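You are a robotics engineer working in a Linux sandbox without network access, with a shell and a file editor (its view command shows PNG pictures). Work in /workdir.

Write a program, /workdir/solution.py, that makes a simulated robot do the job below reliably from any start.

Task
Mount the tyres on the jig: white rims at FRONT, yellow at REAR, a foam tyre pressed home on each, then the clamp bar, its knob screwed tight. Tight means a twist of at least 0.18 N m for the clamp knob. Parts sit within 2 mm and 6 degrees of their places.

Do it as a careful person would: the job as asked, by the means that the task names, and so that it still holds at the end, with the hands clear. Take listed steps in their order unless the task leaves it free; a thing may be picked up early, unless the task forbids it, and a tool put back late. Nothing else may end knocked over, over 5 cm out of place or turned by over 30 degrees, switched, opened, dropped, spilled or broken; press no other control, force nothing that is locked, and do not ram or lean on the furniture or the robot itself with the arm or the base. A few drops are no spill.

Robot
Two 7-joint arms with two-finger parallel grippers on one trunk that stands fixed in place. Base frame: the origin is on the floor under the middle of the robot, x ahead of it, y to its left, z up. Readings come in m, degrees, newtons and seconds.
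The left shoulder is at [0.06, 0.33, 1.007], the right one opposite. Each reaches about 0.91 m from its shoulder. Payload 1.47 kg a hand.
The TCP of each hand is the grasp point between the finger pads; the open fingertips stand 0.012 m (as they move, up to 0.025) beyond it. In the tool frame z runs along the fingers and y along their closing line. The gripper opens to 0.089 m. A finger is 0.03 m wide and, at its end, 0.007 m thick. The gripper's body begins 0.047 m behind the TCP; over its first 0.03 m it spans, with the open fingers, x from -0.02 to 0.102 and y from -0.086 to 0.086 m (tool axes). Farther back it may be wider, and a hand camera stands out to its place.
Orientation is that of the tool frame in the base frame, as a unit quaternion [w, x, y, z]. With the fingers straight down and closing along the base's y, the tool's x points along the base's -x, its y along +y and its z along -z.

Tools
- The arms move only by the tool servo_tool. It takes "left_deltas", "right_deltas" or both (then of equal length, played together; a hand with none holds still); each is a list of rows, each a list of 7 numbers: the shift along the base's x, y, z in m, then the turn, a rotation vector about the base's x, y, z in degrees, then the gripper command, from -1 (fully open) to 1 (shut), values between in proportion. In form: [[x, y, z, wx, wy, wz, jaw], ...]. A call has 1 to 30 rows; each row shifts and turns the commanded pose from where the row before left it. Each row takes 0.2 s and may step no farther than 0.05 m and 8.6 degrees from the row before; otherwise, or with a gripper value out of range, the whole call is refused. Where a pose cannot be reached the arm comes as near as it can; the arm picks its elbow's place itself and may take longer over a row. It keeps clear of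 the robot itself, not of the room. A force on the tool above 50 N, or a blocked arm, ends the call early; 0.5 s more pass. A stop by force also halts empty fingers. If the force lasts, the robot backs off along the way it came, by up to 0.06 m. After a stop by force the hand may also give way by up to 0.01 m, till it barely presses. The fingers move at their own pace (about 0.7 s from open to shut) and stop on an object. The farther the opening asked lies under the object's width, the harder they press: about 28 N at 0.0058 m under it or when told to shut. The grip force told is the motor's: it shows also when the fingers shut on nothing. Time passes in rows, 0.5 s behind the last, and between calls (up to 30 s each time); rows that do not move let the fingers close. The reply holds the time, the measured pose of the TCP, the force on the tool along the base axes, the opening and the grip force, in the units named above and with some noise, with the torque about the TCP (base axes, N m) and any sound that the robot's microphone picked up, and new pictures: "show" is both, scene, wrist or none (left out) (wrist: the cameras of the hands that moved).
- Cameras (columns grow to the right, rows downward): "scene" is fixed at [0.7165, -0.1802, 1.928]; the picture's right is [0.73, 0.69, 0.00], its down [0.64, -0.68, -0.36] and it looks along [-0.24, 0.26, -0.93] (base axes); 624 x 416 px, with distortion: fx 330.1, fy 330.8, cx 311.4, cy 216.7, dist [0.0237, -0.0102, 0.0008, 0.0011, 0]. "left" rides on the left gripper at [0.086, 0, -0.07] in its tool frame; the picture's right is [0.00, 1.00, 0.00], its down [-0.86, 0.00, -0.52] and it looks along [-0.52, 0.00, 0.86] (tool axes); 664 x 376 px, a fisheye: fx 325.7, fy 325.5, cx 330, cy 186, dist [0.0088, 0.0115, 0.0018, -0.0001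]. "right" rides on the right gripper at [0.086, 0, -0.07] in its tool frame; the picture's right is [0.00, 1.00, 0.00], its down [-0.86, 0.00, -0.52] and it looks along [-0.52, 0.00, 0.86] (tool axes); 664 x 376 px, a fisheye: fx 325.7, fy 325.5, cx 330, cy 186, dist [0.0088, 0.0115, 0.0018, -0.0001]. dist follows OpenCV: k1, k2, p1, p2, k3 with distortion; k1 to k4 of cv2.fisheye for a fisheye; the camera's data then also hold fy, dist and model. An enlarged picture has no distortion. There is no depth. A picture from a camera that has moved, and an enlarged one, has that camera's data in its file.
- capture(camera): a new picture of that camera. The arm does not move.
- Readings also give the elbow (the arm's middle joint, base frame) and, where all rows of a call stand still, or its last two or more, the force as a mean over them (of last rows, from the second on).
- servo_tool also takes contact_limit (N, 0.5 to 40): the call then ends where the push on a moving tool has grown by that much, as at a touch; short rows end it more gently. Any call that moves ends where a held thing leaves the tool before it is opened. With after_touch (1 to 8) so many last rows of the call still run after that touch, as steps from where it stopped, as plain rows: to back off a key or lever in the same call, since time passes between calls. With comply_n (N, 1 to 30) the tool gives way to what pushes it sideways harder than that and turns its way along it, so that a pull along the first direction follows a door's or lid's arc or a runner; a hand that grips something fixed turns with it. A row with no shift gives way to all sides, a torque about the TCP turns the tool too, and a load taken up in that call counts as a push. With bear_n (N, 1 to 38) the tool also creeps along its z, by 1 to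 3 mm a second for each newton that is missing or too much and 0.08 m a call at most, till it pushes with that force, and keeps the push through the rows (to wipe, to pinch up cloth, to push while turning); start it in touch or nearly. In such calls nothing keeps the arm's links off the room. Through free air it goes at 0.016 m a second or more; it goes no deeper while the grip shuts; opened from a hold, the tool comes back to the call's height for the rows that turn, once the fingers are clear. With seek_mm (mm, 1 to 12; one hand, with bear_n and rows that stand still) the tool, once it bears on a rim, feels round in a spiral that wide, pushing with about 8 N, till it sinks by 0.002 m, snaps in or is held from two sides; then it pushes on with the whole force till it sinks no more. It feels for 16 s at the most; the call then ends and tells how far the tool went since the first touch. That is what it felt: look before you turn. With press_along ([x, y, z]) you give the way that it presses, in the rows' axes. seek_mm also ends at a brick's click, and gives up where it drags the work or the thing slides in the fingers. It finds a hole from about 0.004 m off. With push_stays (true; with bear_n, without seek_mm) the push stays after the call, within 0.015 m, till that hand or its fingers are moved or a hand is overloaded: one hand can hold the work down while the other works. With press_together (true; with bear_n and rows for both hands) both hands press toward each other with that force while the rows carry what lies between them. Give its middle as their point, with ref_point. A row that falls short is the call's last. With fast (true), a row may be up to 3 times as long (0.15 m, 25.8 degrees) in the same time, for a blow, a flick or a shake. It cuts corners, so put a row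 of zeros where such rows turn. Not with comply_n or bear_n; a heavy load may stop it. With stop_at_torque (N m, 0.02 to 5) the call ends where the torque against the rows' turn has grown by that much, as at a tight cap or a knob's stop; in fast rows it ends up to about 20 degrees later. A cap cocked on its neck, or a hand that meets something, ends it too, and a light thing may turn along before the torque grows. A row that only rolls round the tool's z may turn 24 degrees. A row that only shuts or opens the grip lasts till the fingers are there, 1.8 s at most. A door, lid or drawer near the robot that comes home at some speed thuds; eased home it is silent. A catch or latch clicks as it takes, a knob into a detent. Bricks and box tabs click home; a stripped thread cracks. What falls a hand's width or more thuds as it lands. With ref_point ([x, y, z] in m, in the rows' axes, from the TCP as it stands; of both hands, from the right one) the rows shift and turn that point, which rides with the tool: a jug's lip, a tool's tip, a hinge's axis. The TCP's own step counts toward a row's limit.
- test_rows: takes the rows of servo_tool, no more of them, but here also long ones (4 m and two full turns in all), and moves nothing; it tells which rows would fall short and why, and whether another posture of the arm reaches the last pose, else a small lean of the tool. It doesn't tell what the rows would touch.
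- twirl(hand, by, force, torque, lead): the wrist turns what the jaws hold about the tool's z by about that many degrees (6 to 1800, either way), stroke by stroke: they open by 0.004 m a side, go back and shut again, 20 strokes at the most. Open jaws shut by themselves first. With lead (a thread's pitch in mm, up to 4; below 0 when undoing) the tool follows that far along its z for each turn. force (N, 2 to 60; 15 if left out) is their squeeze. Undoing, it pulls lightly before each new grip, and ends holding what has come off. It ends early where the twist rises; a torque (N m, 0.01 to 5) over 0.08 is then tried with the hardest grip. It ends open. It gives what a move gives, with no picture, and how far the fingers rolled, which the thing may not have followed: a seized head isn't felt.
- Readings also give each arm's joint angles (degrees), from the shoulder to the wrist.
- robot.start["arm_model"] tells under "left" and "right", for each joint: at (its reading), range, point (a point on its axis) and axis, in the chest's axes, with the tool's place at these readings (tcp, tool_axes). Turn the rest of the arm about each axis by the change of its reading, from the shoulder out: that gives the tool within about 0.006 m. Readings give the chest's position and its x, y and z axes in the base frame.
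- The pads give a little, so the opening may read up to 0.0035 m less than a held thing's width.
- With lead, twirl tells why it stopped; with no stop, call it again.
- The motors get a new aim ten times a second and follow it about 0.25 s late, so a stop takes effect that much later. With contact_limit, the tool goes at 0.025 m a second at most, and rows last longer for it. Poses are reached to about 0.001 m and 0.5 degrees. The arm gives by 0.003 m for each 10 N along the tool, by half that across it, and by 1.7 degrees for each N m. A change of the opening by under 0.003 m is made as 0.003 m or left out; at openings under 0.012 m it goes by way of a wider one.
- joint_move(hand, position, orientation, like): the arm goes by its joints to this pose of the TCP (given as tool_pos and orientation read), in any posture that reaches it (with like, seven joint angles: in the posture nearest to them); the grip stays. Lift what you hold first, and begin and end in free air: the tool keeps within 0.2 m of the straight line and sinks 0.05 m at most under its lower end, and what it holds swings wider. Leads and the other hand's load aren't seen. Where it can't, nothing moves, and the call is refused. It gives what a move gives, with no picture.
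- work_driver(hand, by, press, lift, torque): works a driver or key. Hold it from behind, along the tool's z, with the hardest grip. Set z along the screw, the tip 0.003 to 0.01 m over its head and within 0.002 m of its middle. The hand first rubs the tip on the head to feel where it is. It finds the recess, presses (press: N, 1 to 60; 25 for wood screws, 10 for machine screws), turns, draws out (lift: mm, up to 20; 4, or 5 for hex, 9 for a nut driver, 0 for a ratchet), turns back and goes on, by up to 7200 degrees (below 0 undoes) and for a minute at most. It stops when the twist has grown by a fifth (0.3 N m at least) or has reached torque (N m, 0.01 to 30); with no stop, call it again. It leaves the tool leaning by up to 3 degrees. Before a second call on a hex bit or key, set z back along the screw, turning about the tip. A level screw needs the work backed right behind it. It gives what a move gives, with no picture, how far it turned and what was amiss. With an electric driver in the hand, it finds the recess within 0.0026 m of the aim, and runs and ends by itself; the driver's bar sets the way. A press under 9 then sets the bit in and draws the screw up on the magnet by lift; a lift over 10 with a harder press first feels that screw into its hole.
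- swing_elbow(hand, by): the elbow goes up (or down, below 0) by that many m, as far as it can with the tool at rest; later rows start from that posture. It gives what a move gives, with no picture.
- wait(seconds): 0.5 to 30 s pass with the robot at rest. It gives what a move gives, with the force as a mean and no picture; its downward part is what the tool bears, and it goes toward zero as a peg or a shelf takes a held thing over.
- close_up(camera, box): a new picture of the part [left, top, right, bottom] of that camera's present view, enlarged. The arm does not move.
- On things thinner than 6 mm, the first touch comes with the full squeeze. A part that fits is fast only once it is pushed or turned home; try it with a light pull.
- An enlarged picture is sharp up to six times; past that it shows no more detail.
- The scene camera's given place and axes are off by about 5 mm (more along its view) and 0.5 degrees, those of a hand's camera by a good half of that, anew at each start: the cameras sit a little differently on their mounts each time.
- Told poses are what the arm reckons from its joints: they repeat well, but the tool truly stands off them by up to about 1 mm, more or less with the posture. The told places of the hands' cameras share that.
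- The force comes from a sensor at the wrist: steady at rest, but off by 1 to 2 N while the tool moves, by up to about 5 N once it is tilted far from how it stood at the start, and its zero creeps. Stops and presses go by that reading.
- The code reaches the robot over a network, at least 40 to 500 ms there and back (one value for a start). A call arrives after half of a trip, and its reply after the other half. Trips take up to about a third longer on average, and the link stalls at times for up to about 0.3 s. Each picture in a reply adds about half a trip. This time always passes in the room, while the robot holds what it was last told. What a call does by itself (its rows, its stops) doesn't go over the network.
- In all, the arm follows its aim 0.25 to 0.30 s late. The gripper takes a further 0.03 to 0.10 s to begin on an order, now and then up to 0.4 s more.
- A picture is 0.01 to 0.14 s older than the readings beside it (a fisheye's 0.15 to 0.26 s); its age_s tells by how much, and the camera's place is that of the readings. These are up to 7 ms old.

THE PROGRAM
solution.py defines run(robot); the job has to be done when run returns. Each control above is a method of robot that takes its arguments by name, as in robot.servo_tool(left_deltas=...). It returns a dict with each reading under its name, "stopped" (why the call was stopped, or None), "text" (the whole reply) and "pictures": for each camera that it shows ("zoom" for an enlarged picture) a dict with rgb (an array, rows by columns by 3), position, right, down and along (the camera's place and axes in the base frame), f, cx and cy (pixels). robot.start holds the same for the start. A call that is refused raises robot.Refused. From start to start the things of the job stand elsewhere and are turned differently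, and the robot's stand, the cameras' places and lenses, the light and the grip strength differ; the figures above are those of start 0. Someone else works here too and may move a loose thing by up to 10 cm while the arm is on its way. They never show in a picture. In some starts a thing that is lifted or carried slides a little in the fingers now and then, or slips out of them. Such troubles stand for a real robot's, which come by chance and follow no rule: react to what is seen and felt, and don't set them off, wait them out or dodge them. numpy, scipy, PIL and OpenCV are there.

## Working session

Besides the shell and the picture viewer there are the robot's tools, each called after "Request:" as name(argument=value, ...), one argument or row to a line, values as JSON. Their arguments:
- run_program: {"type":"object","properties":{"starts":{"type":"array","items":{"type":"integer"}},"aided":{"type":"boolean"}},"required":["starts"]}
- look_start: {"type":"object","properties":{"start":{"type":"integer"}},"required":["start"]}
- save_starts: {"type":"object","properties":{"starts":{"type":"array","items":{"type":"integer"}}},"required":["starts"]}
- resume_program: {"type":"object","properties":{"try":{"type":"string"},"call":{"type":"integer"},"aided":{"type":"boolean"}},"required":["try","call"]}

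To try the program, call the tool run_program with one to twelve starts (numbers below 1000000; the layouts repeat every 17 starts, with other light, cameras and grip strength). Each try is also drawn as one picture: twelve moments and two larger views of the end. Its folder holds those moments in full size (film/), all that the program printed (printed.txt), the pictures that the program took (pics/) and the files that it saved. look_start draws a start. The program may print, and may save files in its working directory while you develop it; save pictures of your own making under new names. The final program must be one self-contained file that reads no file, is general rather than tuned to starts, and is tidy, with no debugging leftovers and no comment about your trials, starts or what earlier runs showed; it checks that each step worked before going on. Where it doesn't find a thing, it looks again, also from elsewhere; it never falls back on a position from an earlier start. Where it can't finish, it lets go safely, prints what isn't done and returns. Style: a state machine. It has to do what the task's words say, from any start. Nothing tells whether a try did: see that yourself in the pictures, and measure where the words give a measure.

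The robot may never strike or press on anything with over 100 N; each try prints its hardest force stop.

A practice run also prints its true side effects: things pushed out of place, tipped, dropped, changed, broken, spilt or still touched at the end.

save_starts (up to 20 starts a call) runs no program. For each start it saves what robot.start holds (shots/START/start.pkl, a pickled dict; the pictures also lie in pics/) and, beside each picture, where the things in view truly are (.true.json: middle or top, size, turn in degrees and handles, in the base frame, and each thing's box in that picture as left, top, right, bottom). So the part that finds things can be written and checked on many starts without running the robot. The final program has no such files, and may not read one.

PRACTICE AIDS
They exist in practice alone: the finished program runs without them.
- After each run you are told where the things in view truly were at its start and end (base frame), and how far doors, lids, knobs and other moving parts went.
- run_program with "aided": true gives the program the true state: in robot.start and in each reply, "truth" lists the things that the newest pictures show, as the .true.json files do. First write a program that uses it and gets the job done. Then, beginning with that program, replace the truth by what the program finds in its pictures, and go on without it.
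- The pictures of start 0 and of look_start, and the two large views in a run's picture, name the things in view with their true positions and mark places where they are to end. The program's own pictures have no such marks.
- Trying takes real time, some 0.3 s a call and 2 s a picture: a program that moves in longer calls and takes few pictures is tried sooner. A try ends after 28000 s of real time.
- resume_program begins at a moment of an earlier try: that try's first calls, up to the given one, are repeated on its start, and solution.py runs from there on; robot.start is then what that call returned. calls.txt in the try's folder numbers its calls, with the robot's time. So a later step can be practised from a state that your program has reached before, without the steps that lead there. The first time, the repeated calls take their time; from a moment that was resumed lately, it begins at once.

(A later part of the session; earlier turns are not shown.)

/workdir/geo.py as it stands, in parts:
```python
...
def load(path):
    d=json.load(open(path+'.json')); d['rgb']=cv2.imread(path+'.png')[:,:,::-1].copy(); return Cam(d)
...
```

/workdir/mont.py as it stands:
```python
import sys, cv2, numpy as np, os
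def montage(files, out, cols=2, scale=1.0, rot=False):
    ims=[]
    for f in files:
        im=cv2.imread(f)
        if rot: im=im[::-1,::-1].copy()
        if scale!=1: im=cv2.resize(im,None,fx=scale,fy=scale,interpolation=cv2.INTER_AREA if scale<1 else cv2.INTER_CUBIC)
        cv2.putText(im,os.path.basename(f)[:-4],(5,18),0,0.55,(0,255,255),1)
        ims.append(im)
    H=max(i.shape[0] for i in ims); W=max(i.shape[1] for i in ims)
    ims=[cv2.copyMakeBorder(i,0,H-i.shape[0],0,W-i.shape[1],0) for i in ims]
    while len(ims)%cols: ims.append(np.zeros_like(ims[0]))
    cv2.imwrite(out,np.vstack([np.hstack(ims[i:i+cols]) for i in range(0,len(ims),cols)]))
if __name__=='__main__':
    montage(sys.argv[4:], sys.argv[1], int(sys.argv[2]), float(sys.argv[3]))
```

View /workdir/v/tops.png

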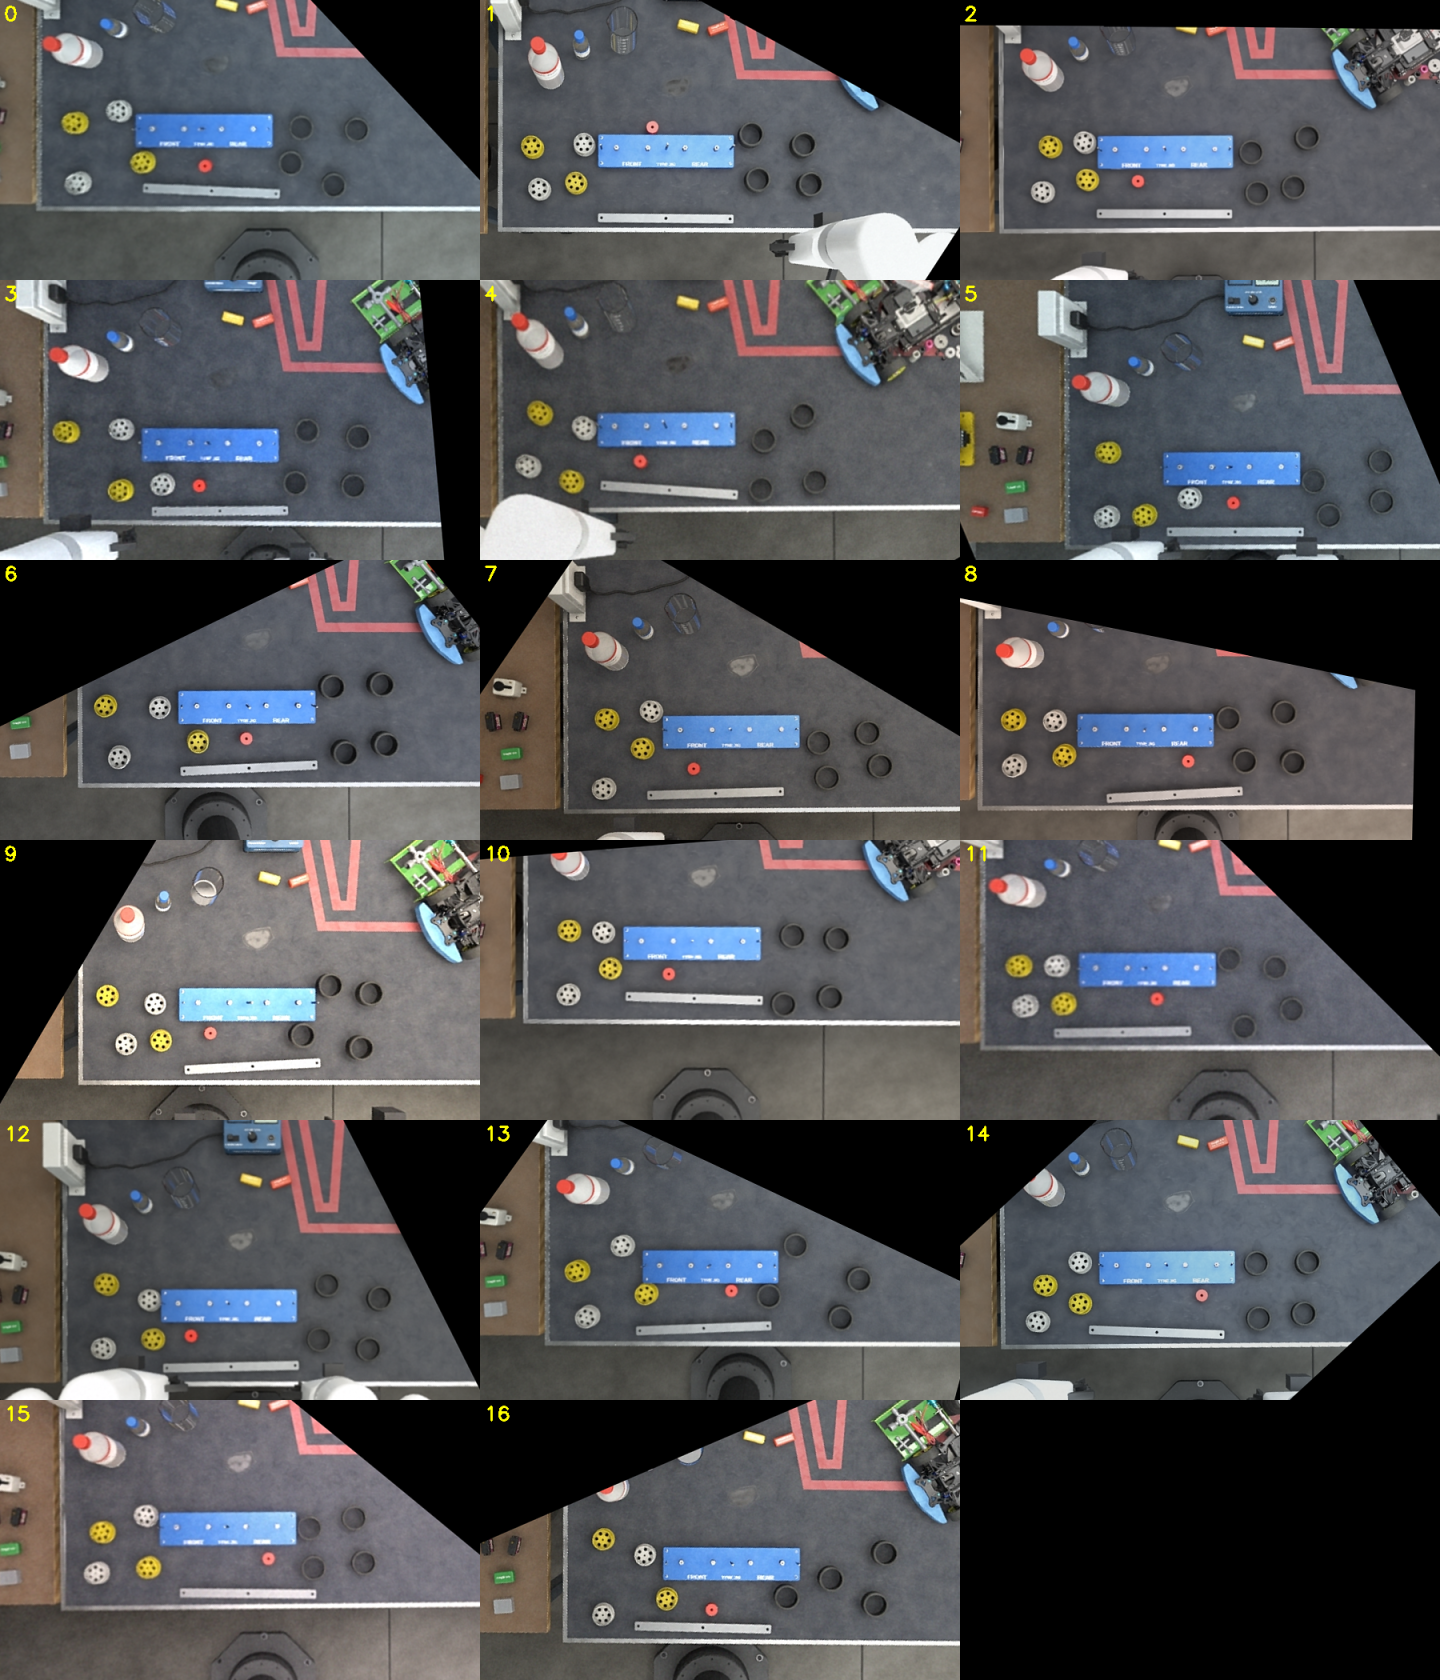

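```bash
cd /workdir; cat > kin.py <<'EOF'
import numpy as np, pickle
from scipy.spatial.transform import Rotation as Rot
def rodr(a,t):
    K=np.array([[0,-a[2],a[1]],[a[2],0,-a[0]],[-a[1],a[0],0]]); return np.eye(3)+np.sin(t)*K+(1-np.cos(t))*K@K
class Kin:
    def __init__(s,start,hand):
        m=start['arm_model'][hand]; s.at=np.array(m['at']); s.rng=np.array(m['range']); s.pt=np.array(m['point']); s.ax=np.array(m['axis']); s.ax/=np.linalg.norm(s.ax,axis=1,keepdims=True)
        s.tcp=np.array(m['tcp']); s.Rt=np.array(m['tool_axes']).T; s.chest=np.array(start['chest position'])
    def fk(s,q):
        R=np.eye(3); t=np.zeros(3); P=[];A=[]
        for i in range(7):
            P.append(R@s.pt[i]+t+s.chest); A.append(R@s.ax[i])
            Q=rodr(s.ax[i],np.radians(q[i]-s.at[i])); t=t+R@(s.pt[i]-Q@s.pt[i]); R=R@Q
        return R@s.tcp+t+s.chest, R@s.Rt, np.array(P), np.array(A)
    def ik(s,p,R,q0,it=100):
        q=np.array(q0,float)
        for _ in range(it):
            pp,RR,P,A=s.fk(q); e=np.r_[p-pp,0.3*Rot.from_matrix(R@RR.T).as_rotvec()]
            if np.linalg.norm(e)<1e-5: break
            J=np.vstack([np.cross(A,pp-P).T,0.3*A.T])
            dq=J.T@np.linalg.solve(J@J.T+1e-4*np.eye(6),e)
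            dq*=min(1,0.3/np.abs(dq).max())
            q=np.clip(q+np.degrees(dq),s.rng[:,0],s.rng[:,1])
        return q,np.linalg.norm(e)
DOWN = np.array([[-1.,0,0],[0,1,0],[0,0,-1]])
def down(yaw=0., pitch=0.):
    return Rot.from_euler('z', yaw, degrees=True).as_matrix() @ Rot.from_euler('y', pitch, degrees=True).as_matrix() @ DOWN
if __name__=='__main__':
    np.set_printoptions(precision=4,suppress=True,linewidth=150)
    st=pickle.load(open('shots/0/start.pkl','rb'))
    for h in ('left','right'):
        k=Kin(st,h); p,R,P,A=k.fk(np.zeros(7)); print(h,p,R,P,A,sep='\n')
    k=Kin(st,'left')
    print(k.fk([-143.9, -61.8, 94.1, 37.1, 67.8, 122.0, 175.6])[0])
    for z in (0.83,0.85,0.88,0.92,0.96,1.0,1.05):
        q=np.array([0,30,0,90,0,60,90.])
        for r in np.arange(0.6,0.76,0.002):
            q2,e=k.ik(np.array([0.06+r,0.33,z]),down(90),q,300)
            if e>2e-4: break
            q=q2
        print(z,round(r-0.002,3),q)
EOF
python3 kin.py
```

```text
left
[-0.0409  0.33    1.889 ]
[[-1.     -0.0002 -0.    ]
 [ 0.0002 -1.     -0.    ]
 [-0.     -0.      1.    ]]
[[ 0.06    0.33    1.0068]
 [ 0.06    0.33    1.0068]
 [ 0.06    0.33    1.2998]
 [ 0.1126  0.33    1.2998]
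 [ 0.0351  0.33    1.6422]
 [ 0.0351  0.33    1.6422]
 [-0.0409  0.33    1.7392]]
[[ 0.      0.     -1.    ]
 [ 0.0001  1.      0.    ]
 [-0.     -0.     -1.    ]
 [ 0.      1.      0.    ]
 [ 0.0001  0.     -1.    ]
 [ 0.      1.      0.0001]
 [ 0.      0.     -1.    ]]
right
[-0.0408 -0.33    1.8891]
[[-1.      0.0001  0.0002]
 [-0.0001 -1.     -0.    ]
 [ 0.0002 -0.      1.    ]]
[[ 0.06   -0.33    1.0068]
 [ 0.06   -0.33    1.0068]
 [ 0.0599 -0.33    1.2998]
 [ 0.1125 -0.3299  1.2998]
 [ 0.0351 -0.33    1.6424]
 [ 0.0351 -0.33    1.6424]
 [-0.0409 -0.33    1.7393]]
[[ 0.      0.      1.    ]
 [ 0.0001  1.      0.    ]
 [ 0.0001 -0.      1.    ]
 [ 0.      1.      0.    ]
 [ 0.0001  0.      1.    ]
 [-0.      1.     -0.    ]
 [ 0.0002 -0.      1.    ]]
[0.6395 0.174  1.0268]
0.83 0.598 [ 0. 30.  0. 90.  0. 60. 90.]
0.85 0.598 [ 0. 30.  0. 90.  0. 60. 90.]
0.88 0.598 [ 0. 30.  0. 90.  0. 60. 90.]
0.92 0.598 [ 0. 30.  0. 90.  0. 60. 90.]
0.96 0.598 [ 0. 30.  0. 90.  0. 60. 90.]
1.0 0.598 [ 0. 30.  0. 90.  0. 60. 90.]
1.05 0.598 [ 0. 30.  0. 90.  0. 60. 90.]
```

```bash
cd /workdir; cat > t2.py <<'EOF'
from kin import *
np.set_printoptions(precision=1,suppress=True,linewidth=150)
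st=pickle.load(open('shots/0/start.pkl','rb'))
for h,sy in (('left',1),('right',-1)):
    k=Kin(st,h)
    for q7 in (-90,0,90,170):
        print(h,q7,k.fk([0,30,0,80,0,70,q7])[1].round(2).tolist())
k=Kin(st,'left')
for z in (0.83,0.85,0.88,0.92,0.96,1.0,1.05):
    q=np.array([0,30,0,80,0,70,90.]); R=k.fk(q)[1]
    for r in np.arange(0.6,0.76,0.001):
        q2,e=k.ik(np.array([0.06+r,0.33,z]),R,q,300)
        if e>2e-4: break
        q=q2
    print(z,round(r-0.001,3),q)
EOF
python3 t2.py
```

```text
left -90 [[-0.0, -1.0, 0.0], [-1.0, 0.0, 0.0], [-0.0, -0.0, -1.0]]
left 0 [[1.0, -0.0, 0.0], [-0.0, -1.0, 0.0], [0.0, -0.0, -1.0]]
left 90 [[0.0, 1.0, 0.0], [1.0, -0.0, 0.0], [0.0, 0.0, -1.0]]
left 170 [[-0.98, 0.17, 0.0], [0.17, 0.98, 0.0], [0.0, 0.0, -1.0]]
right -90 [[0.0, 1.0, -0.0], [1.0, -0.0, 0.0], [0.0, -0.0, -1.0]]
right 0 [[1.0, -0.0, -0.0], [-0.0, -1.0, 0.0], [-0.0, -0.0, -1.0]]
right 90 [[-0.0, -1.0, -0.0], [-1.0, 0.0, 0.0], [-0.0, 0.0, -1.0]]
right 170 [[-0.98, -0.17, -0.0], [-0.17, 0.98, 0.0], [0.0, 0.0, -1.0]]
0.83 0.721 [-0.  73.6 -0.  22.9  0.  83.4 90. ]
0.85 0.718 [-0.  69.4 -0.  27.4  0.  83.2 90. ]
0.88 0.713 [-0.  66.6 -0.  27.7  0.  85.7 90. ]
0.92 0.704 [-0.  62.6 -0.  28.3  0.  89.1 90. ]
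0.96 0.693 [-0.  60.5 -0.  25.5  0.  94.  90. ]
1.0 0.679 [-0.  58.1 -0.  22.9  0.  98.9 90. ]
1.05 0.656 [ -0.   51.3  -0.   26.5   0.  102.2  90. ]
```

```bash
cd /workdir; cat > lib1.py <<'EOF'
import numpy as np, cv2, pickle, json, time
from scipy.spatial.transform import Rotation as Rot
np.set_printoptions(precision=4,suppress=True,linewidth=170)
def quat2R(q):
    return Rot.from_quat([q[1], q[2], q[3], q[0]]).as_matrix()
def R2quat(R):
    x,y,z,w=Rot.from_matrix(R).as_quat(); return [float(w),float(x),float(y),float(z)]
DOWN = np.array([[-1.,0,0],[0,1,0],[0,0,-1]])
def down(yaw=180., lean=0., roll=0.):
    return Rot.from_euler('z', yaw, degrees=True).as_matrix() @ Rot.from_euler('y', lean, degrees=True).as_matrix() @ Rot.from_euler('x', roll, degrees=True).as_matrix() @ DOWN
CAMP=np.array([0.086,0,-0.07]); CAMR=np.array([[0,1,0],[-0.856,0,-0.517],[-0.517,0,0.856]])
def jaw_for(w): return float(np.clip(1-2*w/0.0889,-1,1))
def tip(w): return 0.012+np.sqrt(0.055**2-(0.035465-(0.0889-w)/2)**2)-0.042039
class Arm:
    def __init__(s, robot, name, jaw=-1.):
        s.r=robot; s.n=name; s.jaw=jaw; s.upd(robot.start); s.sg=1 if name=='left' else -1
    def upd(s, rep):
        s.rep=rep
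        s.p=np.array(rep[s.n+'_tool_pos'],float); s.R=quat2R(rep[s.n+'_orientation'])
        s.F=np.array(rep[s.n+'_force']); s.op=rep[s.n+'_opening']; s.q=rep[s.n+'_joint angles']; s.T=np.array(rep[s.n+'_wrist_torque'])
    def log(s,tag=''):
        rep=s.rep
        known=('time_s','left_','right_','chest','left joints allow','right joints allow')
        extra=[l for l in rep['text'].split('\n') if not l.startswith(known)]
        e=Rot.from_matrix(s.R@DOWN.T).as_euler('ZYX',degrees=True)
        print(f"{rep['time_s']:.1f} {s.n[0]} {tag} p{s.p} e{e.round(1)} F{s.F} T{s.T} op {s.op} g {rep[s.n+'_finger_force']} q{s.q}", 'STOP '+str(rep['stopped']) if rep['stopped'] else '', extra if extra else '')
    def rows(s, rows, tag='', **k):
        rep=s.r.servo_tool(**{s.n+'_deltas':[[float(x) for x in r] for r in rows]}, **k)
        s.upd(rep); s.log(tag); return rep
    def go(s, p=None, R=None, step=0.04, ang=8., jaw=None, hold=1, d=None, **k):
        if jaw is not None: s.jaw=jaw
        if d is None: d=np.zeros(3) if p is None else np.array(p)-s.p
        d=np.array(d,float)
        w=np.zeros(3) if R is None else Rot.from_matrix(R@s.R.T).as_rotvec(degrees=True)
        n=int(max(1,np.ceil(np.linalg.norm(d)/step),np.ceil(np.linalg.norm(w)/ang)))
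        rows=[list(d/n)+list(w/n)+[s.jaw]]*n+[[0]*6+[s.jaw]]*hold
        for i in range(0,len(rows),30):
            rep=s.rows(rows[i:i+30], **k)
            if rep['stopped']: break
        return rep
    def grip(s,w):
        s.jaw=jaw_for(w); return s.rows([[0]*6+[s.jaw]]*3,tag=f'grip {w}')
    def wait(s,t=0.5):
        rep=s.r.wait(seconds=t); s.upd(rep); s.log('wait'); return rep
    def jm(s,p,yaw,R=None):
        phi=np.degrees(np.arctan2(p[1]-0.33*s.sg,p[0]-0.06))
        q7=((yaw-phi)%360-180)*s.sg
        rep=s.r.joint_move(hand=s.n,position=[float(x) for x in p],orientation=R2quat(down(yaw) if R is None else R),like=[-phi*s.sg,10,0,95,0,75,q7])
        s.upd(rep); s.log('jm'); return rep
    def zoom(s,P,half=60):
        q=CAMR@(s.R.T@(np.array(P)-s.p)-CAMP); r=np.hypot(q[0],q[1]); t=np.arctan2(r,q[2])
        u=330+325.6*t*q[0]/r; v=186+325.6*t*q[1]/r
        u=np.clip(u,half,664-half); v=np.clip(v,half,376-half)
        rep=s.r.close_up(camera=s.n,box=[int(u-half),int(v-half),int(u+half),int(v+half)])
        return rep
    def cap(s): return s.r.capture(camera=s.n)
def things(rep, name):
    return [np.array(t['centre']) for t in rep['truth'] if t['name']==name]
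def show_truth(rep, names=('white rim','yellow rim','foam tyre','clamp bar','clamp knob')):
    for t in rep['truth']:
        if t['name'] in names: print('    ',t['name'],t['centre'],'yaw',t['yaw'],'tilt',t['tilt'],t['size'],t['foot_top_z'])
EOF
cat lib1.py > solution.py; cat >> solution.py <<'EOF'

def run(robot):
    L=Arm(robot,'left'); R=Arm(robot,'right')
    J=np.array([0.587,0.074,0.832])
    R.jm([0.35,-0.35,1.05],180)
    L.jm([0.45,0.25,1.05],180)
    for yaw,lean,p in ((180,0,[0.56,0.074,0.98]),(180,20,[0.587,0.074,0.98]),(90,0,[0.587,0.12,0.98]),(180,0,[0.56,0.074,0.94]),(270,0,[0.587,0.03,0.98]),(180,-25,[0.57,0.074,0.93])):
        L.go(p,down(yaw,lean),hold=2)
        L.cap()
        for dy in (0.15,0.04,-0.04,-0.15):
            L.zoom(J+[0,dy,0.02],70)
    L.go([0.5,0.198,0.95],down(180))
    L.go([0.481,0.198,0.89],down(180),hold=2)
    L.cap(); L.zoom([0.481,0.198,0.84],90)
    L.grip(0.07)
    L.go([0.481,0.198,0.853],down(180),step=0.01)
    L.grip(0.0)
    L.cap(); L.zoom([0.481,0.198,0.84],110)
    L.go([0.481,0.198,0.95],down(180))
    show_truth(L.cap()); L.zoom(L.p-[0,0,0.01],110)
    L.go([0.42,0.1,1.1],down(180))
    L.go([0.42,0.05,1.1],down(180,0,80))
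    print(L.R)
    R.go([0.42,-0.2,1.15],down(90))
    R.go([0.42,-0.12,1.08],down(90,-50),hold=2)
    print(R.R)
    R.cap(); R.zoom(L.p+L.R[:,2]*0.02,60)
    R.go([0.42,-0.10,1.13],down(90,-35),hold=2)
    R.cap(); R.zoom(L.p+L.R[:,2]*0.02,60)
    R.go([0.42,-0.10,1.03],down(90,-60),hold=2)
    R.cap(); R.zoom(L.p+L.R[:,2]*0.02,60)
EOF
```

```text
(no output)
```

Request:
run_program(
  starts=[3],
  aided=true,
)

```text
start 3: the program ran to its end; ended at 64 s after 62 calls; force stops 0; side effects: ty rim0 is still touched; picture: runs/003_start3/film.png
truly, at the start (base frame, m): white rim middle [0.481, 0.198, 0.833], turned -97.0 degrees; white rim middle [0.618, 0.301, 0.833], turned -18.0 degrees; yellow rim middle [0.611, 0.438, 0.833], turned -55.0 degrees; yellow rim middle [0.466, 0.302, 0.833], turned -61.0 degrees; clamp bar middle [0.416, 0.056, 0.825], turned -89.0 degrees; foam tyre middle [0.487, -0.133, 0.832], turned -113.0 degrees; foam tyre middle [0.481, -0.276, 0.832], turned -123.0 degrees; foam tyre middle [0.617, -0.161, 0.832], turned -67.0 degrees; foam tyre middle [0.602, -0.287, 0.832], turned -85.0 degrees; clamp knob middle [0.479, 0.105, 0.83], turned 110.0 degrees; lid middle [0.77, 0.37, 0.983], turned -90.0 degrees; fuel bottle middle [0.77, 0.37, 0.904], turned -90.0 degrees
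truly, at the end (base frame, m): white rim middle [0.42, 0.031, 1.095], turned -123.0 degrees; white rim middle [0.618, 0.301, 0.833], turned -18.0 degrees; yellow rim middle [0.611, 0.438, 0.833], turned -55.0 degrees; yellow rim middle [0.466, 0.302, 0.833], turned -61.0 degrees; clamp bar middle [0.416, 0.056, 0.825], turned -89.0 degrees; foam tyre middle [0.487, -0.133, 0.832], turned -113.0 degrees; foam tyre middle [0.481, -0.276, 0.832], turned -123.0 degrees; foam tyre middle [0.617, -0.161, 0.832], turned -67.0 degrees; foam tyre middle [0.602, -0.287, 0.832], turned -85.0 degrees; clamp knob middle [0.479, 0.105, 0.83], turned 110.0 degrees
truly, parts that move: front left steering knuckle turns from -18 (shut) to 18 (open) degrees: -0 at the start, -0 to -0 on the way, -0 at the end
4, 7.5, 129.9, -0.3, 49.7, 17.7]  
42.8 l  p[0.4804 0.1987 0.8528] e[180.   -0.1   0.3] F[-0.1  0.1 -0.2] T[-0.03  0.    0.  ] op 0.0699 g 0.1 q[9.9, 4.1, 7.3, 132.6, -0.3, 43.3, 17.4]  
44.6 l grip 0.0 p[0.4803 0.1988 0.8526] e[180.   -0.1   0.3] F[ 0.   0.1 -0.1] T[-0.03  0.    0.  ] op 0.0495 g 27.7 q[9.9, 4.1, 7.3, 132.7, -0.3, 43.2, 17.4]  
46.8 l  p[0.4813 0.1978 0.9499] e[180.   -0.1   0. ] F[ 0.   0.2 -0.3] T[-0.03 -0.01  0.  ] op 0.0495 g 28.4 q[9.9, -4.1, 7.4, 124.5, 0.6, 59.8, 16.9]  
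     white rim [0.482, 0.198, 0.93] yaw -97.0 tilt 0 [0.054, 0.054, 0.026] [0.917, 0.944]
     white rim [0.618, 0.301, 0.833] yaw -18.0 tilt 0 [0.054, 0.054, 0.026] [0.82, 0.846]
     yellow rim [0.611, 0.438, 0.833] yaw -55.0 tilt 0 [0.054, 0.054, 0.026] [0.82, 0.846]
     yellow rim [0.466, 0.302, 0.833] yaw -61.0 tilt 0 [0.054, 0.054, 0.026] [0.82, 0.846]
     clamp bar [0.416, 0.056, 0.825] yaw -89.0 tilt 0 [0.34, 0.022, 0.01] [0.82, 0.83]
     foam tyre [0.487, -0.133, 0.832] yaw -113.0 tilt 0 [0.062, 0.062, 0.024] [0.82, 0.844]
     foam tyre [0.481, -0.276, 0.832] yaw -123.0 tilt 0 [0.062, 0.062, 0.024] [0.82, 0.844]
     foam tyre [0.617, -0.161, 0.832] yaw -67.0 tilt 0 [0.062, 0.062, 0.024] [0.82, 0.844]
     foam tyre [0.602, -0.287, 0.832] yaw -85.0 tilt 0 [0.062, 0.062, 0.024] [0.82, 0.844]
     clamp knob [0.479, 0.105, 0.83] yaw 110.0 tilt 0 [0.03, 0.03, 0.02] [0.82, 0.84]
49.4 l  p[0.4196 0.0996 1.1007] e[179.9   0.2  -0. ] F[-0.2  0.4 -0.2] T[-0.07 -0.03 -0.01] op 0.0495 g 27.7 q[15.7, -10.2, 15.1, 105.6, 2.5, 84.1, 30.3]  
52.5 l  p[0.4204 0.0499 1.099 ] e[179.9  -0.1  79.9] F[ 0.   1.8 -0.5] T[-0.1  0.   0. ] op 0.0495 g 27.4 q[22.7, -16.4, -12.7, 139.0, 84.0, 73.9, -31.4]  
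[[ 1.      0.0013 -0.0015]
 [-0.0013 -0.176  -0.9844]
 [-0.0015  0.9844 -0.176 ]]
55.9 r  p[ 0.4211 -0.1997  1.1493] e[90.  0.  0.] F[-0.6 -0.1  0.2] T[ 0.01 -0.11 -0.01] op 0.0888 g 0.0 q[-19.0, -19.4, 30.2, 103.3, 9.7, 93.6, 100.4]  
58.4 r  p[ 0.4197 -0.1208  1.0805] e[ 90. -50.  -0.] F[0.5 1.1 1.1] T[-0.23  0.05  0.06] op 0.0888 g 0.1 q[-11.4, -22.7, 14.4, 131.8, 57.5, 77.6, 74.6]  
[[ 0.     -1.      0.    ]
 [-0.6426  0.      0.7662]
 [-0.7662  0.     -0.6426]]
60.6 r  p[ 0.419  -0.0994  1.1302] e[ 90.2 -35.1  -0.2] F[0.4 0.9 0.9] T[-0.2   0.05  0.03] op 0.0888 g 0.1 q[-13.4, -22.9, 22.6, 118.3, 44.1, 80.5, 91.2]  
63.3 r  p[ 0.4201 -0.1004  1.0291] e[ 89.4 -59.7   0.5] F[0.6 1.4 1.4] T[-0.28  0.05  0.08] op 0.0888 g 0.0 q[-10.1, -17.7, 14.8, 139.4, 69.5, 73.4, 62.2]
```

```bash
cd /workdir; D=$(ls -d runs/* | tail -1); echo $D; cat $D/printed.txt; ls $D/pics | grep png | tr '\n' ' '
```

```text
runs/003_start3
3.5 r jm p[ 0.3497 -0.35    1.0498] e[180.    0.1  -0.1] F[-0.1 -0.1  0.1] T[ 0.02 -0.02  0.  ] op 0.0888 g 0.1 q[-3.2, -37.4, -0.6, 136.1, -0.3, 81.2, -3.6]  
7.3 l jm p[0.4506 0.2502 1.0497] e[180.   0.   0.] F[-0.1  0.2  0. ] T[-0.04 -0.02 -0.01] op 0.0888 g 0.1 q[11.5, -15.7, 0.0, 119.5, 0.0, 76.1, 11.5]  
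9.7 l  p[0.5587 0.0735 0.9803] e[179.9   0.    0. ] F[-0.4  0.3 -0.2] T[-0.06 -0.06  0.  ] op 0.0888 g 0.0 q[19.8, 17.3, 8.7, 92.8, -2.8, 70.1, 29.0]  
13.0 l  p[0.5874 0.0741 0.98  ] e[-180.    20.     0.2] F[-0.1  0.  -0.1] T[ 0.   -0.02  0.  ] op 0.0888 g 0.0 q[22.1, 9.8, 6.8, 108.8, -14.9, 44.7, 37.7]  
18.2 l  p[0.588  0.1202 0.9803] e[90.3 -0.2 -0.3] F[-0.1  0.  -0.1] T[-0.01 -0.02  0.  ] op 0.0888 g 0.1 q[9.0, 19.0, 15.2, 91.1, -5.4, 70.4, -64.5]  
23.4 l  p[0.5601 0.0731 0.9394] e[179.5   0.1  -0.1] F[-0.2  0.3  0. ] T[-0.05 -0.02 -0.01] op 0.0888 g 0.0 q[22.0, 19.0, 6.1, 97.2, -2.4, 63.9, 28.3]  
28.6 l  p[0.5864 0.0296 0.9797] e[-89.9  -0.2   0.2] F[ 0.   0.2 -0.1] T[-0.04  0.01  0.  ] op 0.0888 g 0.0 q[33.7, 26.8, -5.4, 79.2, 2.5, 73.9, 118.4]  
33.8 l  p[0.5697 0.0741 0.9306] e[-179.8  -24.8    0.2] F[-0.4  0.8 -0.1] T[-0.11 -0.06  0.06] op 0.0888 g 0.0 q[16.7, 44.9, 10.3, 57.4, 3.5, 100.6, 25.7]  
37.2 l  p[0.4995 0.1988 0.9502] e[180.    0.   -0.1] F[ 0.   0.1 -0.1] T[-0.03 -0.01 -0.01] op 0.0888 g 0.1 q[9.7, -1.0, 7.0, 121.0, 0.0, 60.1, 16.6]  
38.8 l  p[0.481  0.1969 0.8897] e[179.9  -0.1  -0.2] F[-0.1  0.3  0.1] T[-0.05 -0.01  0.  ] op 0.0888 g 0.1 q[10.1, 0.5, 7.5, 129.9, -0.3, 49.7, 17.7]  
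41.0 l grip 0.07 p[0.4812 0.197  0.89  ] e[179.9  -0.   -0.2] F[0.  0.3 0. ] T[-0.04  0.01  0.  ] op 0.0699 g 0.1 q[10.1, 0.4, 7.5, 129.9, -0.3, 49.7, 17.7]  
42.8 l  p[0.4804 0.1987 0.8528] e[180.   -0.1   0.3] F[-0.1  0.1 -0.2] T[-0.03  0.    0.  ] op 0.0699 g 0.1 q[9.9, 4.1, 7.3, 132.6, -0.3, 43.3, 17.4]  
44.6 l grip 0.0 p[0.4803 0.1988 0.8526] e[180.   -0.1   0.3] F[ 0.   0.1 -0.1] T[-0.03  0.    0.  ] op 0.0495 g 27.7 q[9.9, 4.1, 7.3, 132.7, -0.3, 43.2, 17.4]  
46.8 l  p[0.4813 0.1978 0.9499] e[180.   -0.1   0. ] F[ 0.   0.2 -0.3] T[-0.03 -0.01  0.  ] op 0.0495 g 28.4 q[9.9, -4.1, 7.4, 124.5, 0.6, 59.8, 16.9]  
     white rim [0.482, 0.198, 0.93] yaw -97.0 tilt 0 [0.054, 0.054, 0.026] [0.917, 0.944]
     white rim [0.618, 0.301, 0.833] yaw -18.0 tilt 0 [0.054, 0.054, 0.026] [0.82, 0.846]
     yellow rim [0.611, 0.438, 0.833] yaw -55.0 tilt 0 [0.054, 0.054, 0.026] [0.82, 0.846]
     yellow rim [0.466, 0.302, 0.833] yaw -61.0 tilt 0 [0.054, 0.054, 0.026] [0.82, 0.846]
     clamp bar [0.416, 0.056, 0.825] yaw -89.0 tilt 0 [0.34, 0.022, 0.01] [0.82, 0.83]
     foam tyre [0.487, -0.133, 0.832] yaw -113.0 tilt 0 [0.062, 0.062, 0.024] [0.82, 0.844]
     foam tyre [0.481, -0.276, 0.832] yaw -123.0 tilt 0 [0.062, 0.062, 0.024] [0.82, 0.844]
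     foam tyre [0.617, -0.161, 0.832] yaw -67.0 tilt 0 [0.062, 0.062, 0.024] [0.82, 0.844]
     foam tyre [0.602, -0.287, 0.832] yaw -85.0 tilt 0 [0.062, 0.062, 0.024] [0.82, 0.844]
     clamp knob [0.479, 0.105, 0.83] yaw 110.0 tilt 0 [0.03, 0.03, 0.02] [0.82, 0.84]
49.4 l  p[0.4196 0.0996 1.1007] e[179.9   0.2  -0. ] F[-0.2  0.4 -0.2] T[-0.07 -0.03 -0.01] op 0.0495 g 27.7 q[15.7, -10.2, 15.1, 105.6, 2.5, 84.1, 30.3]  
52.5 l  p[0.4204 0.0499 1.099 ] e[179.9  -0.1  79.9] F[ 0.   1.8 -0.5] T[-0.1  0.   0. ] op 0.0495 g 27.4 q[22.7, -16.4, -12.7, 139.0, 84.0, 73.9, -31.4]  
[[ 1.      0.0013 -0.0015]
 [-0.0013 -0.176  -0.9844]
 [-0.0015  0.9844 -0.176 ]]
55.9 r  p[ 0.4211 -0.1997  1.1493] e[90.  0.  0.] F[-0.6 -0.1  0.2] T[ 0.01 -0.11 -0.01] op 0.0888 g 0.0 q[-19.0, -19.4, 30.2, 103.3, 9.7, 93.6, 100.4]  
58.4 r  p[ 0.4197 -0.1208  1.0805] e[ 90. -50.  -0.] F[0.5 1.1 1.1] T[-0.23  0.05  0.06] op 0.0888 g 0.1 q[-11.4, -22.7, 14.4, 131.8, 57.5, 77.6, 74.6]  
[[ 0.     -1.      0.    ]
 [-0.6426  0.      0.7662]
 [-0.7662  0.     -0.6426]]
60.6 r  p[ 0.419  -0.0994  1.1302] e[ 90.2 -35.1  -0.2] F[0.4 0.9 0.9] T[-0.2   0.05  0.03] op 0.0888 g 0.1 q[-13.4, -22.9, 22.6, 118.3, 44.1, 80.5, 91.2]  
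63.3 r  p[ 0.4201 -0.1004  1.0291] e[ 89.4 -59.7   0.5] F[0.6 1.4 1.4] T[-0.28  0.05  0.08] op 0.0888 g 0.0 q[-10.1, -17.7, 14.8, 139.4, 69.5, 73.4, 62.2]  
000_left.png 000_right.png 000_scene.png 005_left.png 006_zoom.png 007_zoom.png 008_zoom.png 009_zoom.png 012_left.png 013_zoom.png 014_zoom.png 015_zoom.png 016_zoom.png 019_left.png 020_zoom.png 021_zoom.png 022_zoom.png 023_zoom.png 026_left.png 027_zoom.png 028_zoom.png 029_zoom.png 030_zoom.png 033_left.png 034_zoom.png 035_zoom.png 036_zoom.png 037_zoom.png 040_left.png 041_zoom.png 042_zoom.png 043_zoom.png 044_zoom.png 047_left.png 049_zoom.png 054_left.png 055_zoom.png 057_left.png 058_zoom.png 065_right.png 066_zoom.png 068_right.png 069_zoom.png 071_right.png 073_zoom.png 
```

```bash
cd /workdir; P=runs/003_start3/pics; python3 mont.py v/a.png 2 1 $P/066_zoom.png $P/069_zoom.png $P/073_zoom.png $P/058_zoom.png; python3 mont.py v/b.png 2 1 $P/041_zoom.png $P/042_zoom.png $P/043_zoom.png $P/049_zoom.png
```

```text
(no output)
```

View /workdir/v/a.png

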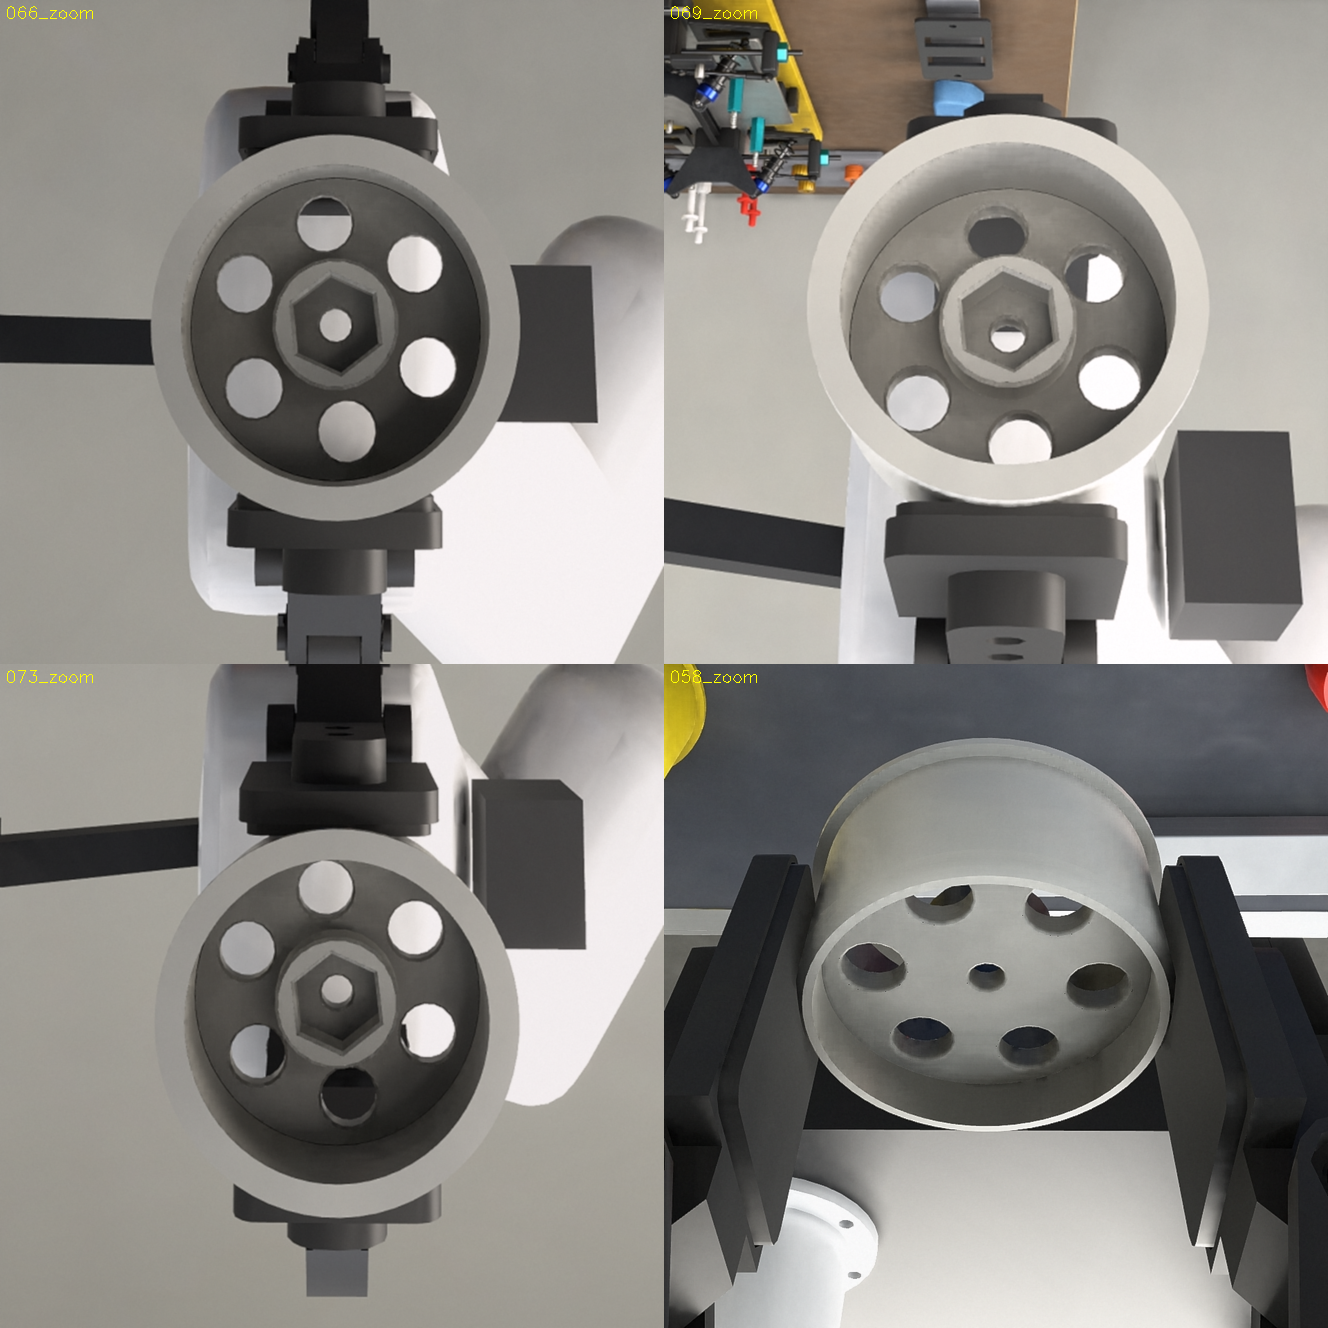

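View /workdir/v/b.png

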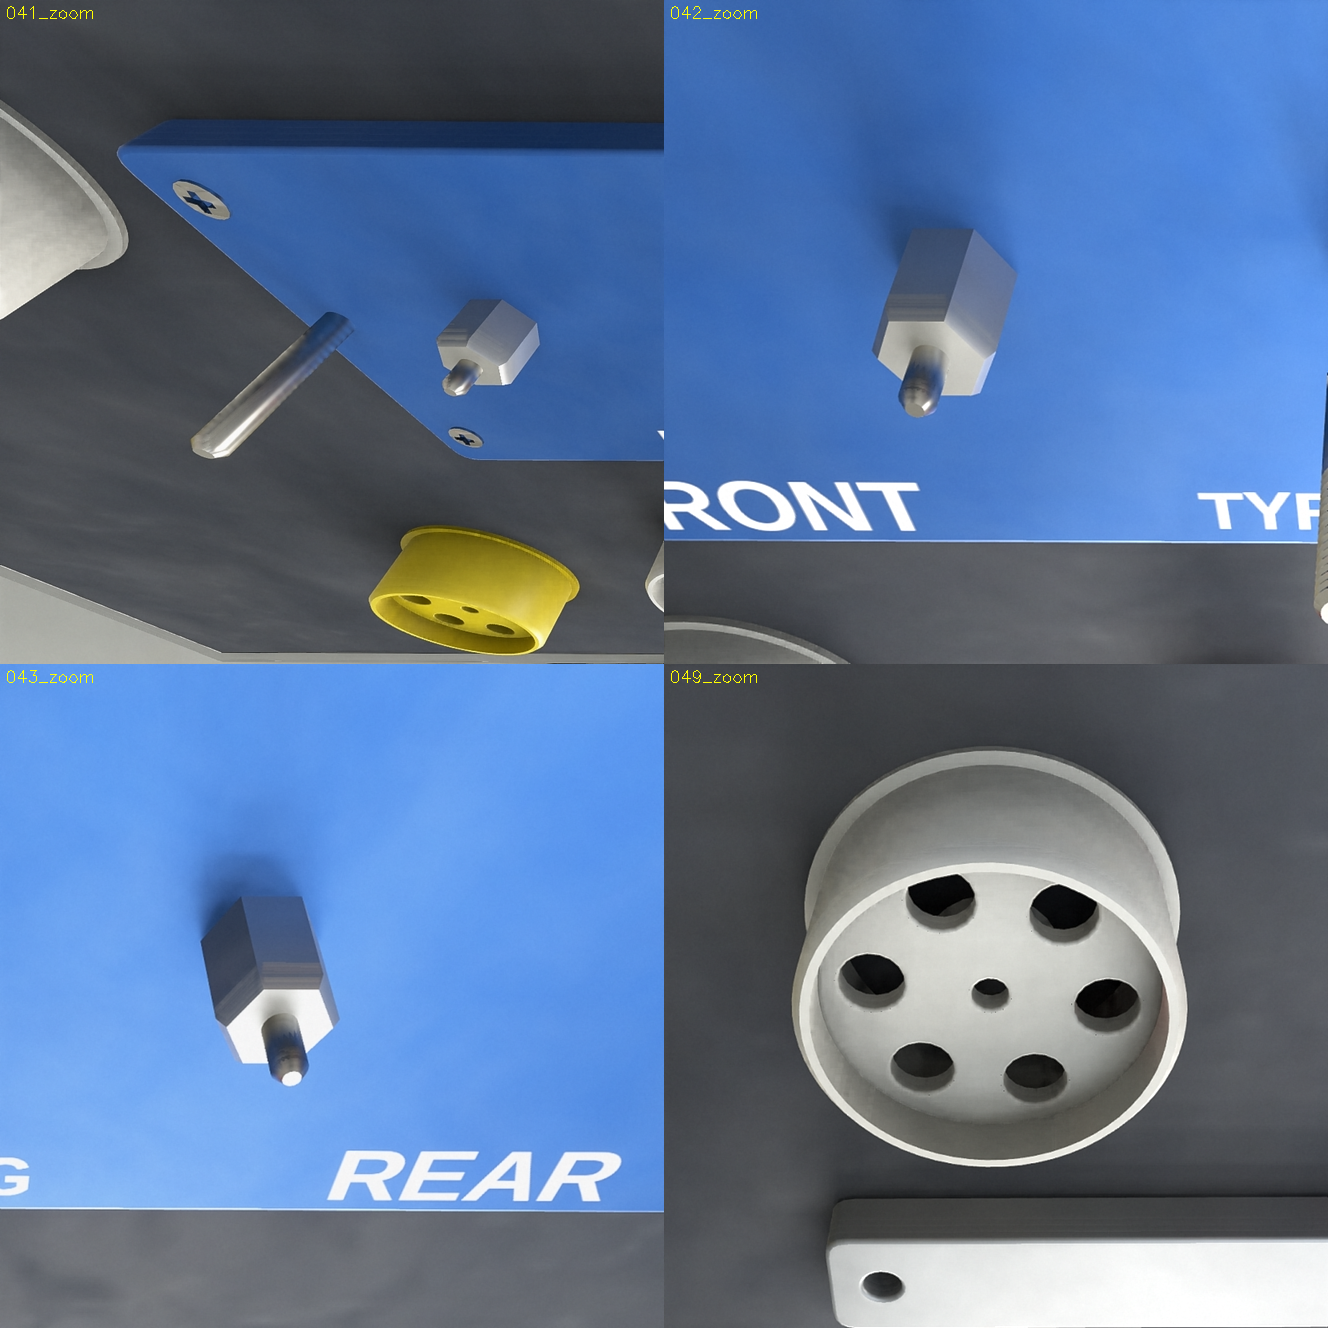

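```bash
cd /workdir; P=runs/003_start3/pics; python3 mont.py v/a.png 2 1 $P/005_left.png $P/012_left.png $P/019_left.png $P/026_left.png $P/033_left.png $P/040_left.png; python3 mont.py v/b.png 2 1 $P/013_zoom.png $P/014_zoom.png $P/021_zoom.png $P/035_zoom.png
```

```text
(no output)
```

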